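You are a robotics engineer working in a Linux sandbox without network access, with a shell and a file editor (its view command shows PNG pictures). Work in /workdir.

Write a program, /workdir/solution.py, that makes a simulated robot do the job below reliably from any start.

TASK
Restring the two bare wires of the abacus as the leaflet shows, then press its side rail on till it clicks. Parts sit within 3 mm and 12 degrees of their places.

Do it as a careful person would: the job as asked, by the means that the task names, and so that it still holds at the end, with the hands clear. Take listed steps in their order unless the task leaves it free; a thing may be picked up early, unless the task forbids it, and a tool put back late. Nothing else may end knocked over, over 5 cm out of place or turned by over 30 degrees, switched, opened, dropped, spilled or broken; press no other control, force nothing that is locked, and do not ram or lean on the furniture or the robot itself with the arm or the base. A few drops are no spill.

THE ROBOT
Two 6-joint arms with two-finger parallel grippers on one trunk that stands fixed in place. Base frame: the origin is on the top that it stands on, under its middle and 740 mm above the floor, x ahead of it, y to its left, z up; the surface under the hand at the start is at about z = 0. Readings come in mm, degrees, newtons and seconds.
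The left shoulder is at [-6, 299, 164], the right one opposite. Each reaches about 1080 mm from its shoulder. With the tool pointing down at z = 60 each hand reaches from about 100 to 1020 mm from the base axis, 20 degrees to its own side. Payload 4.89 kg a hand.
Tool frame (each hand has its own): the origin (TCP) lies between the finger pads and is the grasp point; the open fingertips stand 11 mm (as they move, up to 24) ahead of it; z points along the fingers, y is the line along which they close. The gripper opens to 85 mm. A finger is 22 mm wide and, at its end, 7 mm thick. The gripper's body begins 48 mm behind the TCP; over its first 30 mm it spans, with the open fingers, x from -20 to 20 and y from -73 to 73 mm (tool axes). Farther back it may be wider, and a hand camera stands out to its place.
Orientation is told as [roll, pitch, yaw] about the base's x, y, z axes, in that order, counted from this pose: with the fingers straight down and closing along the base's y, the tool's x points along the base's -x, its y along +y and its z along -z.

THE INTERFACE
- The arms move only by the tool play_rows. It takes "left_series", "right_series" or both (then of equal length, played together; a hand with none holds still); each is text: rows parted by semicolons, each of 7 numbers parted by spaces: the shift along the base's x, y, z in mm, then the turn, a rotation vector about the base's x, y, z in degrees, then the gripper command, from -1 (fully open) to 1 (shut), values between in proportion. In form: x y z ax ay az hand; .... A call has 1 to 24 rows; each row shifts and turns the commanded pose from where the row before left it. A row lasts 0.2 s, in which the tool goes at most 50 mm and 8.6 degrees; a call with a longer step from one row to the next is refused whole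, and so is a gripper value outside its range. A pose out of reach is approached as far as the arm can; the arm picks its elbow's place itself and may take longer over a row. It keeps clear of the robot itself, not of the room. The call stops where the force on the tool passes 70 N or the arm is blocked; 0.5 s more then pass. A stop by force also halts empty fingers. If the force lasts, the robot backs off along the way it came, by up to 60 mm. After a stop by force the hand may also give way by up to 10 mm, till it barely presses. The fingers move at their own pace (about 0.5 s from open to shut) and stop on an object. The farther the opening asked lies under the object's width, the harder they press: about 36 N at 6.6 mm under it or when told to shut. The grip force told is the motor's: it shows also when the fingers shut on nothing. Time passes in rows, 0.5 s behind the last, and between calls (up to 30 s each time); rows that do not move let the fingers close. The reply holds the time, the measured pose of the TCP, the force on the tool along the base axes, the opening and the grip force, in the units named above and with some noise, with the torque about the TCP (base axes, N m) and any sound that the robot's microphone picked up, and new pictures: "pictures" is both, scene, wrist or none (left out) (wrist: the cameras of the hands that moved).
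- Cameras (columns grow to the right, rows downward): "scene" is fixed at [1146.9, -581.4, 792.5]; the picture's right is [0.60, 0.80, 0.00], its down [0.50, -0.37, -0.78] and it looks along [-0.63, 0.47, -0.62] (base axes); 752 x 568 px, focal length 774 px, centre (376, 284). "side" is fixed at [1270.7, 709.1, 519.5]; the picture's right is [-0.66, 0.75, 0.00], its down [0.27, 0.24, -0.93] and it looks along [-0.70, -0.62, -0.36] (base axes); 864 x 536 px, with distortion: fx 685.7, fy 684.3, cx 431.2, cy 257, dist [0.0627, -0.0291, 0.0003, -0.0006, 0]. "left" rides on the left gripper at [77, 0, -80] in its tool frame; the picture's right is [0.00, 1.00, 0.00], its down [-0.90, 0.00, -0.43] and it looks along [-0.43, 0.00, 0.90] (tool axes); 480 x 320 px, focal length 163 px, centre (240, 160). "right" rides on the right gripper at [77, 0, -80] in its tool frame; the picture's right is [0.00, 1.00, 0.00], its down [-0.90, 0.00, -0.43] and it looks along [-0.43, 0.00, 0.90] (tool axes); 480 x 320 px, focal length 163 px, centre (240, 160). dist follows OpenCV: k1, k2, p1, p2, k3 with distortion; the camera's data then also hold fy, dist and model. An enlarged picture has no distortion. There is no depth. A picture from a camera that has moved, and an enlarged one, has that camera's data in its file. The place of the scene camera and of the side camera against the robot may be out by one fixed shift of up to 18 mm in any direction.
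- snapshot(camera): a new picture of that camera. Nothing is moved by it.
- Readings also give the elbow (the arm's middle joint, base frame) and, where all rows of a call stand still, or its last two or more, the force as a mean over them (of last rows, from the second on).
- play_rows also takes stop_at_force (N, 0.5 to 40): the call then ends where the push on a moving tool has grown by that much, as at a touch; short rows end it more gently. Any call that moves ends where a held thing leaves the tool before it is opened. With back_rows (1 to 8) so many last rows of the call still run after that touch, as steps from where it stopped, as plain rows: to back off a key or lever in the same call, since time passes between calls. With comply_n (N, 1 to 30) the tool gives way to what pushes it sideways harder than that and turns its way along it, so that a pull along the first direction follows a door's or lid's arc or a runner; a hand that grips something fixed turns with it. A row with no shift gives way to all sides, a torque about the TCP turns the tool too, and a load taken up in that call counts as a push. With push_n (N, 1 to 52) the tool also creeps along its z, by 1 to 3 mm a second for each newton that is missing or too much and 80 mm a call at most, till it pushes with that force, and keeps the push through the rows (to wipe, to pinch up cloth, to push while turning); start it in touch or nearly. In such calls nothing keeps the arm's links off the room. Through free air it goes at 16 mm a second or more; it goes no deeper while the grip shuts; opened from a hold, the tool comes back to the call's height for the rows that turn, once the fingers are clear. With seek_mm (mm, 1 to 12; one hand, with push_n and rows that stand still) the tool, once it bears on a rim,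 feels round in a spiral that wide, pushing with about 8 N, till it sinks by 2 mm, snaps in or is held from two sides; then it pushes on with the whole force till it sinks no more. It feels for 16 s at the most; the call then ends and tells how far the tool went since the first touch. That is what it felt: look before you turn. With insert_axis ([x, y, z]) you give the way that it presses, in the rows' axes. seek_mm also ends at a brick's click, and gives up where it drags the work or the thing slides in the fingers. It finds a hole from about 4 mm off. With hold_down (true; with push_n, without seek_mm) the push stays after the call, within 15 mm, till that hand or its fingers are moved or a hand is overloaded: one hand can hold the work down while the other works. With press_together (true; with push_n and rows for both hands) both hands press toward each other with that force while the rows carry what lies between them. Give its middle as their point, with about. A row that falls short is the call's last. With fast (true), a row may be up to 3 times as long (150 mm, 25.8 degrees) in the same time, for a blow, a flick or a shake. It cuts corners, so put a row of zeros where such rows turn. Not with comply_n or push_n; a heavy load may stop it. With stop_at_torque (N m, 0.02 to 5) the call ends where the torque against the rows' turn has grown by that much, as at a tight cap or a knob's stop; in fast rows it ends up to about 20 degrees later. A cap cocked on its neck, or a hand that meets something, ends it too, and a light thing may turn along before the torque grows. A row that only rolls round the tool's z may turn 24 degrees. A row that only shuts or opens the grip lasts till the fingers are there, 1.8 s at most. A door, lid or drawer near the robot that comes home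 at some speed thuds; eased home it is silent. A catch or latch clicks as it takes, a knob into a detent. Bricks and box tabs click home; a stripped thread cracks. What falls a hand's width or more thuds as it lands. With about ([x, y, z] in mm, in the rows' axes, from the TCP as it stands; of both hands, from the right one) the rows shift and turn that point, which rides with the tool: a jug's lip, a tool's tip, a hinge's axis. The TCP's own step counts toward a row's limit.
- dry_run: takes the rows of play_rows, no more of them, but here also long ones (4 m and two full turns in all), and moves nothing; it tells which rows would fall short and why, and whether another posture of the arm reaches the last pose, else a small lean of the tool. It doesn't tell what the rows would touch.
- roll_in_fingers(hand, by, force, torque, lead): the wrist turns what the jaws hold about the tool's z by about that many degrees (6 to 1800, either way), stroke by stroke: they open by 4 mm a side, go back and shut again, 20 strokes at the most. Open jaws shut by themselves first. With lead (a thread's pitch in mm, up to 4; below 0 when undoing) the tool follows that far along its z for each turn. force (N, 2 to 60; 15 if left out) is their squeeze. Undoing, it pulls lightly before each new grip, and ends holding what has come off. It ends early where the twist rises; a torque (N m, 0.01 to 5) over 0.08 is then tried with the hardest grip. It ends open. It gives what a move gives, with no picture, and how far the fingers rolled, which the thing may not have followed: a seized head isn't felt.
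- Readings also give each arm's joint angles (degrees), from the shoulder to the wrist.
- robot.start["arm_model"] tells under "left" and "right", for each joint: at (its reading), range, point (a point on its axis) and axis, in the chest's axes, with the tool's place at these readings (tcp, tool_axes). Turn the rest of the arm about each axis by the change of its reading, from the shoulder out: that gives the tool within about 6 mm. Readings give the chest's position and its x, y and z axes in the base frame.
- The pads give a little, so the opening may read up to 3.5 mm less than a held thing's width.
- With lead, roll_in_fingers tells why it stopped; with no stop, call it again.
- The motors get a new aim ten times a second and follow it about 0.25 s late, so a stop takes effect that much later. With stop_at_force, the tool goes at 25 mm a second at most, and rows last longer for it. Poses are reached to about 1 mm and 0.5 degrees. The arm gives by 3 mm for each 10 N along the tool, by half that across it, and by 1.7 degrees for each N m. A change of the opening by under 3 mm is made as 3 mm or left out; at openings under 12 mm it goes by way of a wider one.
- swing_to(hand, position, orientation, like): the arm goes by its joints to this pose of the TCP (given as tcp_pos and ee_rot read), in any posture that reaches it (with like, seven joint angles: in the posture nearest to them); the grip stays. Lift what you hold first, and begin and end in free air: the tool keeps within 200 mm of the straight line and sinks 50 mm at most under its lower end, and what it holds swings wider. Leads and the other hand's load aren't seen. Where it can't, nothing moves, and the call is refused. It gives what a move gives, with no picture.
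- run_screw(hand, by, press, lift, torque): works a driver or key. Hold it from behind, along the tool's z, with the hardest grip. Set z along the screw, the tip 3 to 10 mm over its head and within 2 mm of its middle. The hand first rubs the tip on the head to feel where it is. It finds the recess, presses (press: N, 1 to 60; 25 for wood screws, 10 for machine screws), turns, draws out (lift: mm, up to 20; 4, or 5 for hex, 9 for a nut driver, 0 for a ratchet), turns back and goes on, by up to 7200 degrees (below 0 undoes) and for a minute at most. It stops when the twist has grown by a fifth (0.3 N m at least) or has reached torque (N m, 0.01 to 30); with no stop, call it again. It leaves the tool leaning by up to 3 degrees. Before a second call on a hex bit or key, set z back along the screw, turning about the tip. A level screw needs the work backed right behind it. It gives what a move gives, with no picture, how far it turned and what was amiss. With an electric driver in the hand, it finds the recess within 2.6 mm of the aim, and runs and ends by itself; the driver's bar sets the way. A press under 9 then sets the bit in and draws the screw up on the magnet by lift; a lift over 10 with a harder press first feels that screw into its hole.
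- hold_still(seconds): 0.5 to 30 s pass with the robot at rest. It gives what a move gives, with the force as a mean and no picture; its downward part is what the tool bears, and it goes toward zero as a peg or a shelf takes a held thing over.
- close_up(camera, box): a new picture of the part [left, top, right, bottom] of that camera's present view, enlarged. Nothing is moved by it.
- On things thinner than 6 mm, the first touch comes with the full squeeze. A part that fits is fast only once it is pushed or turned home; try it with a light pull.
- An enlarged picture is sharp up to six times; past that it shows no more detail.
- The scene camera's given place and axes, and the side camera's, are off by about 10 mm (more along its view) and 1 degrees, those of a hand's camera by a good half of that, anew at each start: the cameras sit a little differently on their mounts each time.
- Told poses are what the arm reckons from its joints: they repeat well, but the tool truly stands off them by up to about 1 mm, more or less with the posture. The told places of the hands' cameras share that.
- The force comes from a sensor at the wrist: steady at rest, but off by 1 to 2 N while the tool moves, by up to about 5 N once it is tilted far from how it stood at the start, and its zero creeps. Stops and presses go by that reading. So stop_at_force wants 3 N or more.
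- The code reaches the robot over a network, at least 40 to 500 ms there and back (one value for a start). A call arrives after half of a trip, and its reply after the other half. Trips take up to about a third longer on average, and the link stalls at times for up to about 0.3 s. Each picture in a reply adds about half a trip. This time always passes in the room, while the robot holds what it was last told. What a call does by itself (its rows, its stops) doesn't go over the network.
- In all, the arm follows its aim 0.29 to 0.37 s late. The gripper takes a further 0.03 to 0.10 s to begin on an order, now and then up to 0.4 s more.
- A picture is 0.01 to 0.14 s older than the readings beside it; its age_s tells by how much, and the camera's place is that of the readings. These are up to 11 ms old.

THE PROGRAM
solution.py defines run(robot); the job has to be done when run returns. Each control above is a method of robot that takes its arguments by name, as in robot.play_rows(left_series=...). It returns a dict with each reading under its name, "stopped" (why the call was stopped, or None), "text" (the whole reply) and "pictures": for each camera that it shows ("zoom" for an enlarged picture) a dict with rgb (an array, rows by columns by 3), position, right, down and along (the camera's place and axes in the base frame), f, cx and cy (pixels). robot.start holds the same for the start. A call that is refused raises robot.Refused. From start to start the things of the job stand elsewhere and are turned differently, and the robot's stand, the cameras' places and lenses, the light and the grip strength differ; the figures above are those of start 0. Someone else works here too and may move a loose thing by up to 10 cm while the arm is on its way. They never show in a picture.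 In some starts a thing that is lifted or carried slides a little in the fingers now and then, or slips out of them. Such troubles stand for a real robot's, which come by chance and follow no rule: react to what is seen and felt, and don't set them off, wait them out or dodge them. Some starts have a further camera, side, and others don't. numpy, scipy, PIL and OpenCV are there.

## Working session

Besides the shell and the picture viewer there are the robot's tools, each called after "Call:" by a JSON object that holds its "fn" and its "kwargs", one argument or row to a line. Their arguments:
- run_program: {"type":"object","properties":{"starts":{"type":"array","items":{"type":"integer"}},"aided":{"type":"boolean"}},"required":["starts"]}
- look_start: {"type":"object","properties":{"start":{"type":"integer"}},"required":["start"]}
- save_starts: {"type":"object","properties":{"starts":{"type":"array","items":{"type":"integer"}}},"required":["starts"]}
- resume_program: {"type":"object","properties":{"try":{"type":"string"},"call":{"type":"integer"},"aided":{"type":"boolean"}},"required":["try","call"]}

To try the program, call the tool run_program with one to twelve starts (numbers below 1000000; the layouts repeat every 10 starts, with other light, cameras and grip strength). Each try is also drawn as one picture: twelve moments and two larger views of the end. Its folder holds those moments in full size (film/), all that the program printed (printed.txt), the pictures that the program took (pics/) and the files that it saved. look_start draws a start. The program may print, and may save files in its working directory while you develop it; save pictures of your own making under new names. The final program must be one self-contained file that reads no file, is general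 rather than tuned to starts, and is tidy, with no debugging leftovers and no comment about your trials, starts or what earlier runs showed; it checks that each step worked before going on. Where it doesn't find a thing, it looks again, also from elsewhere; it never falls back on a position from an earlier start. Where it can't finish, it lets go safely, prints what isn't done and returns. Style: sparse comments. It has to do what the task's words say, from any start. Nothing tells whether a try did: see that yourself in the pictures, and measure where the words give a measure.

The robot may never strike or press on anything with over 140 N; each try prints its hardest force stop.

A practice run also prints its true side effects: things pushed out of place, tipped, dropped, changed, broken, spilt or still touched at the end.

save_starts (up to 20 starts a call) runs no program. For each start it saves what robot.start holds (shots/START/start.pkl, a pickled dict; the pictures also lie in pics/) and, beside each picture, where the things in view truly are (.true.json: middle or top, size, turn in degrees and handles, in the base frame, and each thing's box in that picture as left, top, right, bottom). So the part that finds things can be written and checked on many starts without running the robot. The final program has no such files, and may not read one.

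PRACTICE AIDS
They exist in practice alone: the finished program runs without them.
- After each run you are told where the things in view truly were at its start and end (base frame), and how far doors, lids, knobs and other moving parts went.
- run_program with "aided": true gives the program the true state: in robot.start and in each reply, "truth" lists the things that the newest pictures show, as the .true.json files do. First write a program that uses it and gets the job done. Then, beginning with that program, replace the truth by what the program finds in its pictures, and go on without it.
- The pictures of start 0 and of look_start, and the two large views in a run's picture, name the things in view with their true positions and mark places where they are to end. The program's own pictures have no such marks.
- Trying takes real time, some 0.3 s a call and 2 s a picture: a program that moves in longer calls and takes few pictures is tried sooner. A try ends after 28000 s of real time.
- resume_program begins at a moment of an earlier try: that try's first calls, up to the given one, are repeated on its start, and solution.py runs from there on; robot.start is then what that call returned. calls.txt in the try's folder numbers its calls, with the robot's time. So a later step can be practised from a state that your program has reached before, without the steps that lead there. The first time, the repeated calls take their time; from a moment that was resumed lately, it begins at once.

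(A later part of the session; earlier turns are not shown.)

```bash
cd /workdir && ls && wc -l src/*.py && cat build.py resume.py rec.py
```

```text
build.py
calls.py
data.py
devlib.py
lib.py
m11.pkl
mont.py
mounts.pkl
mounts2.pkl
pics
probe.py
rec.py
resume.py
runs
shots
solution.py
src
start0
t_bead.py
t_cal.py
t_col.py
t_fine.py
t_leaf.py
t_map.py
t_mos.py
t_plan.py
t_rail.py
t_shape.py
t_v.py
v
  150 src/10_geom.py
   96 src/15_hand.py
   68 src/20_edges.py
   76 src/30_beads.py
   35 src/35_frame.py
   72 src/36_solids.py
   78 src/37_rail.py
  144 src/40_map.py
  144 src/50_plan.py
  446 src/60_job.py
 1309 total
import glob,sys
s='\n\n'.join(open(f).read().strip('\n')+'\n' for f in sorted(glob.glob('src/*.py')))
open('lib.py','w').write(s)
if len(sys.argv)>1:
    open('solution.py','w').write(s+''.join('\n\n'+open(f).read() for f in sys.argv[1:] if f!='final'))
RESUME = 14
import pickle as _pickle


class Recorder:
    def __init__(s, robot):
        s._r = robot; s.start = robot.start; s.Refused = robot.Refused
        s.log = [('start', {}, s._strip(robot.start), None)]; s.tag = None

    def _strip(s, r):
        r = dict(r)
        r['pictures'] = {k: {a: b for a, b in p.items() if a != 'rgb'} for k, p in (r.get('pictures') or {}).items()}
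        return r

    def __getattr__(s, name):
        def call(**kw):
            r = getattr(s._r, name)(**kw)
            s.log.append((name, kw, s._strip(r), s.tag))
            return r
        return call

    def save(s):
        _pickle.dump(s.log, open('rec.pkl', 'wb'))


_run = run


def run(robot):
    rec = Recorder(robot)
    try:
        _run(rec)
    finally:
        rec.save()
```

```bash
cd /workdir && cat src/10_geom.py src/15_hand.py src/20_edges.py
```

```text
"""Restrings the two bare wires of the abacus and presses its side rail on.

Lengths are in mm and angles in degrees, in the base frame unless said otherwise.
"""
import itertools
import math

import cv2
import numpy as np
from scipy import ndimage
from scipy.optimize import least_squares
from scipy.spatial.transform import Rotation

UP = np.array([0.0, 0.0, 1.0])
TOOL_DOWN = np.diag([-1.0, 1.0, -1.0])
CAMERA_AT = np.array([77.0, 0.0, -80.0])
CAMERA_FOCUS = 163.0
CAMERA_AXES = np.array([[0.0, -0.9023, -0.4311], [1.0, 0.0, 0.0], [0.0, -0.4311, 0.9023]])


def vec(*values):
    return np.array(values, float)


def unit(v):
    return v / np.maximum(np.linalg.norm(v, axis=-1, keepdims=True), 1e-9)


def norm(v):
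    return np.linalg.norm(v, axis=-1)


def turn(rotvec):
    return cv2.Rodrigues(np.radians(np.asarray(rotvec, float)))[0]


def rotvec_of(matrix):
    return Rotation.from_matrix(matrix).as_rotvec(degrees=True)


def spin(yaw):
    return turn(UP * yaw)


def tool_axes(yaw, pitch=0.0):
    return spin(yaw) @ turn([0, pitch, 0]) @ TOOL_DOWN


def heading(v):
    return math.degrees(math.atan2(v[1], v[0]))


def wrap(angle, period=360.0):
    return (angle + period / 2) % period - period / 2


def angle_between(a, b):
    return math.degrees(math.acos(np.clip(unit(a) @ unit(b), -1, 1)))


def upright(axis):
    """The least turn that makes the axis vertical."""
    axis = axis if axis[2] >= 0 else -axis
    return turn(unit(np.cross(axis, UP)) * angle_between(axis, UP))


def grid(*ranges):
    return np.stack(np.meshgrid(*ranges, indexing="ij"), -1).reshape(-1, len(ranges)).astype(float)


class View:
    """A picture with its camera; mount corrects the camera's told turn and place."""

    def __init__(self, picture, mount=None):
        self.rgb = np.asarray(picture["rgb"], np.float32)
        self.f = float(picture["f"])
        self.centre = vec(picture["cx"], picture["cy"])
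        self.told_pos = np.asarray(picture["position"], float)
        axes = np.column_stack([picture["right"], picture["down"], picture["along"]])
        self.told_axes = Rotation.from_matrix(axes).as_matrix()
        self.correct(np.zeros(6) if mount is None else mount)

    def correct(self, mount):
        self.axes = self.told_axes @ turn(mount[:3])
        self.pos = self.told_pos + self.told_axes @ mount[3:]

    def project(self, points):
        local = (np.asarray(points, float) - self.pos) @ self.axes
        return self.centre - 0.5 + self.f * local[..., :2] / np.maximum(local[..., 2:], 1e-3)

    def rays(self, pixels):
        flat = (np.asarray(pixels, float) + 0.5 - self.centre) / self.f
        return unit(np.concatenate([flat, np.ones_like(flat[..., :1])], -1) @ self.axes.T)

    def on_level(self, pixels, z):
        rays = self.rays(pixels)
        return self.pos + rays * ((z - self.pos[2]) / np.minimum(rays[..., 2:], -1e-3))

    def sample(self, pixels, image=None):
        """Picture values at the pixels, NaN outside the picture."""
        image = self.rgb if image is None else image
        flat = np.clip(pixels.reshape(-1, 2), -9, 9999).astype(np.float32)
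        flat = np.pad(flat, ((0, -len(flat) % 1024), (0, 0))).reshape(-1, 1024, 2)
        values = cv2.remap(image, flat, None, cv2.INTER_LINEAR, borderValue=(np.nan,) * 4)
        values = values.reshape((-1,) + image.shape[2:])[:pixels.size // 2]
        return values.reshape(pixels.shape[:-1] + image.shape[2:])

    def colours(self, points, image=None):
        return self.sample(self.project(points), image)


def calibrate(views):
    """The hand camera's mount error, from features matched between its pictures."""
    sift = cv2.SIFT_create(contrastThreshold=0.015)
    found = []
    for view in views:
        grey = cv2.cvtColor(view.rgb, cv2.COLOR_RGB2GRAY) + 0.5 * (view.rgb[..., 2] - view.rgb[..., 0])
        grey = cv2.normalize(grey, None, 0, 255, cv2.NORM_MINMAX).astype(np.uint8)
        keys, descriptors = sift.detectAndCompute(grey, None)
        # OpenCV's SIFT reports its keypoints a quarter pixel too far right and down.
        found.append((np.array([k.pt for k in keys]) - 0.25, descriptors))
    pairs = []
    for i, j in itertools.combinations(range(len(views)), 2):
        if min(len(found[i][0]), len(found[j][0])) < 3:
            continue
        matches = cv2.BFMatcher().knnMatch(found[i][1], found[j][1], k=2)
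        good = [m for m, second in matches if m.distance < 0.75 * second.distance]
        if good and norm(views[i].told_pos - views[j].told_pos) > 20:
            pairs.append((views[i], views[j], found[i][0][[m.queryIdx for m in good]],
                          found[j][0][[m.trainIdx for m in good]]))

    def misses(mount):
        for view in views:
            view.correct(mount)
        out = []
        for a, b, pixels_a, pixels_b in pairs:
            base = unit(b.pos - a.pos)
            across_a, across_b = np.cross(base, a.rays(pixels_a)), np.cross(base, b.rays(pixels_b))
            gap = np.sum(across_a * b.rays(pixels_b), -1)
            out.append(a.f * gap / np.hypot(norm(across_a), norm(across_b)))
        return np.concatenate(out)

    mount = np.zeros(6)
    if not pairs:
        return mount, 0
    prior = vec(0.1, 0.1, 0.1, 0.02, 0.02, 0.02)
    for scale in (2.0, 0.7, 0.25):
        mount = least_squares(lambda m: np.append(misses(m), m * prior), mount,
                              loss="cauchy", f_scale=scale).x
    return mount, int(np.sum(np.abs(misses(mount)) < 0.4))
def split_axes(axes):
    """A tool orientation as its yaw and its lean from the vertical (a rotation vector)."""
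    hinge = np.cross(-UP, axes[:, 2])
    lean = unit(hinge) * angle_between(-UP, axes[:, 2])
    return heading(-(turn(-lean) @ axes)[:, 0]), lean


def between_axes(first, last, share):
    """Goes round by way of yaw zero, so that the wrist stays clear of its ends."""
    (yaw_a, lean_a), (yaw_b, lean_b) = split_axes(first), split_axes(last)
    return turn(lean_a + share * (lean_b - lean_a)) @ tool_axes(yaw_a + share * (yaw_b - yaw_a))


class Hand:
    """One arm with its gripper and camera."""

    def __init__(self, robot, name):
        self.robot, self.name = robot, name
        self.model = {key: np.array(value, float) for key, value in robot.start["arm_model"][name].items()}
        self.chest = np.array(robot.start["chest position"], float)
        self.base = self.chest + self.model["point"][0]
        self.mount = np.zeros(6)
        self.opening = 85.0
        self.read(robot.start)

    def read(self, reply):
        self.pos = np.array(reply[self.name + "_tcp_pos"], float)
        self.axes = Rotation.from_euler("xyz", reply[self.name + "_ee_rot"], degrees=True).as_matrix() @ TOOL_DOWN
        self.force = np.array(reply[self.name + "_ft_force"], float)
        self.width = reply[self.name + "_width"]
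        self.stopped = reply["stopped"]
        self.heard = " ".join(line for line in reply["text"].splitlines() if line.startswith("heard"))

    def play(self, steps, **options):
        rows = ["%.3f %.3f %.3f %.3f %.3f %.3f %.4f" % (*step, 1 - self.opening / 42.5) for step in steps]
        self.read(self.robot.play_rows(**{self.name + "_series": ";".join(rows)}, **options))

    def move(self, pos=None, axes=None, opening=None, step=40.0, **options):
        """Goes straight from the measured pose to the given one; tells whether it got there."""
        pos = self.pos if pos is None else np.array(pos, float)
        axes = self.axes if axes is None else axes
        self.opening = self.opening if opening is None else opening
        (yaw_a, lean_a), (yaw_b, lean_b) = split_axes(self.axes), split_axes(axes)
        shift = pos - self.pos
        count = math.ceil(max(1, norm(shift) / step, (abs(yaw_b - yaw_a) + norm(lean_b - lean_a)) / 8))
        poses = [between_axes(self.axes, axes, k / count) for k in range(count + 1)]
        steps = [(*shift / count, *rotvec_of(b @ a.T)) for a, b in zip(poses, poses[1:])]
        for first in range(0, count, 24):
            self.play(steps[first:first + 24], **options)
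            if self.stopped:
                return False
        return norm(self.pos - pos) < 6 and self.holds(axes)

    def holds(self, axes):
        return norm(rotvec_of(self.axes @ axes.T)) < 3

    def zoom(self, box):
        reply = self.robot.close_up(camera=self.name, box=[int(round(side)) for side in box])
        return View(reply["pictures"]["zoom"], self.mount)

    def look_around(self):
        """All that the camera sees beyond the fingers, in two halves."""
        return [self.zoom([left, 0, left + 279, 186]) for left in (0, 201)]

    def look_at(self, point, span):
        """An enlarged picture that is span wide at the point."""
        told = self.axes @ CAMERA_AXES
        local = (point - self.pos - self.axes @ CAMERA_AT - told @ self.mount[3:]) @ told @ turn(self.mount[:3])
        scale = CAMERA_FOCUS / max(local[2], 10)
        size = np.clip(scale * span, 81, 480) * vec(1, 2 / 3)
        corner = np.clip(vec(240, 160) + scale * local[:2] - size / 2, 0, vec(480, 320) - size)
        return self.zoom([*corner, *(corner + size)])

    def chain(self, angles):
        """Joint points and axes, and the tool's place and axes, at these joint angles."""
        turned, shifted, points, axes = np.eye(3), self.chest, [], []
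        for point, axis, change in zip(self.model["point"], self.model["axis"], angles - self.model["at"]):
            points.append(turned @ point + shifted)
            axes.append(turned @ axis)
            turned = turned @ turn(axis * change)
            shifted = points[-1] - turned @ point
        return np.array(points), np.array(axes), turned @ self.model["tcp"] + shifted, turned @ self.model["tool_axes"].T

    def posture(self, pos, axes):
        """The joint points and axes with which the tool reaches the pose, or None."""
        angles = self.model["at"].copy()
        _, _, first_pos, first_axes = self.chain(angles)
        for share in np.minimum(np.arange(1, 13) / 8, 1):
            points, joint_axes, at, at_axes = self.chain(angles)
            miss = np.append(first_pos + share * (pos - first_pos) - at,
                             5 * rotvec_of(between_axes(first_axes, axes, share) @ at_axes.T))
            jacobian = np.hstack([np.radians(np.cross(joint_axes, at - points)), 5 * joint_axes])
            angles += np.linalg.solve(jacobian @ jacobian.T + 0.02 * np.eye(7), jacobian @ miss)
        low, high = self.model["range"].T
        margin = np.minimum(angles - low, high - angles)[high > low]
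        return (points, joint_axes) if norm(miss) < 1 and margin.min() > 8 else None
def warmth(rgb):
    return np.log((rgb[..., 0] + 6) / (rgb[..., 2] + 6))


def redness(rgb):
    return np.log((rgb[..., 0] + 6) / (rgb[..., 1] + 6))


def brightness(rgb):
    return np.log(rgb.mean(-1) + 6)


def find_edges(view, points, normals, reach, cue):
    """Looks across an outline for its edge; cue scores the step from inner to outer colours."""
    pixels = view.project(points)
    across = unit(normals @ view.axes[:, :2])
    along = across[:, ::-1] * [1, -1]
    offsets = np.arange(-reach - 1.5, reach + 1.51, 0.5)
    spots = pixels[:, None, None] + offsets[:, None, None] * across[:, None, None]
    profile = view.sample(spots + np.arange(-1.5, 2)[:, None] * along[:, None, None]).mean(2)
    profile = (profile[:, :-2] + 2 * profile[:, 1:-1] + profile[:, 2:]) / 4
    score = np.nan_to_num(cue(profile[:, :-2], profile[:, 2:]))
    offsets = offsets[2:-2]
    rows = np.arange(len(points))
    best = 1 + (score * np.exp(-0.4 * (offsets / reach) ** 2))[:, 1:-1].argmax(1)
    for _ in range(2):
        best = np.clip(best + score[rows[:, None], best[:, None] + [-1, 0, 1]].argmax(1) - 1, 1, len(offsets) - 2)
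    before, peak, after = (score[rows, best + k] for k in (-1, 0, 1))
    shift = 0.25 * (after - before) / np.maximum(2 * peak - before - after, 1e-6)
    seen = np.isfinite(profile).all((1, 2))
    strength = np.where(seen & (peak >= before) & (peak >= after), np.maximum(peak, 0), 0)
    return pixels + (offsets[best] + np.clip(shift, -0.5, 0.5))[:, None] * across, across, strength, seen


def fit_outline(outlines, guess, spread, reaches, start=None):
    """Fits params so that outlines(params), a list of (view, points, normals, cue), lies on picture edges.

    Returns the params and, for each outline, the share of it that was found on an edge.
    """
    guess, spread = np.asarray(guess, float), np.asarray(spread, float)
    params = guess if start is None else start

    def misses(p):
        return [np.sum((view.project(points) - edge[0]) * edge[1], 1)
                for (view, points, _, _), edge in zip(outlines(p), edges)]

    for reach in reaches:
        edges = [find_edges(view, points, normals, reach, cue) for view, points, normals, cue in outlines(params)]
        trust = np.minimum(np.concatenate([edge[2] for edge in edges]), 1)
        miss = np.concatenate(misses(params))
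        slopes = np.column_stack([(np.concatenate(misses(params + nudge)) - miss) / 0.02
                                  for nudge in 0.02 * np.eye(len(params))])
        change = np.zeros(len(params))
        for scale in np.geomspace(reach, max(0.5, reach / 5), 10):
            weights = trust / (1 + ((miss + slopes @ change) / scale) ** 2) ** 1.5 / (2 + reach)
            change = np.linalg.solve(slopes.T * weights @ slopes + np.diag(spread ** -2),
                                     (guess - params) / spread ** 2 - slopes.T @ (weights * miss))
        params = params + change
    shares = [np.sum((np.abs(miss) < 1.2) & (strength > 0.2)) / max(seen.sum(), len(seen) / 3)
              for miss, (_, _, strength, seen) in zip(misses(params), edges)]
    return params, np.array(shares)


def outline_strength(view, points, normals, cue, width=1.0):
    """The cue's mean over outlines, for many guesses at once (the last but one axis runs along an outline)."""
    pixels, across = view.project(points), width * unit(normals @ view.axes[:, :2])
    score = np.nan_to_num(cue(view.sample(pixels - across), view.sample(pixels + across)))
    return np.clip(score / 3, -0.3, 1).mean(-1)
```

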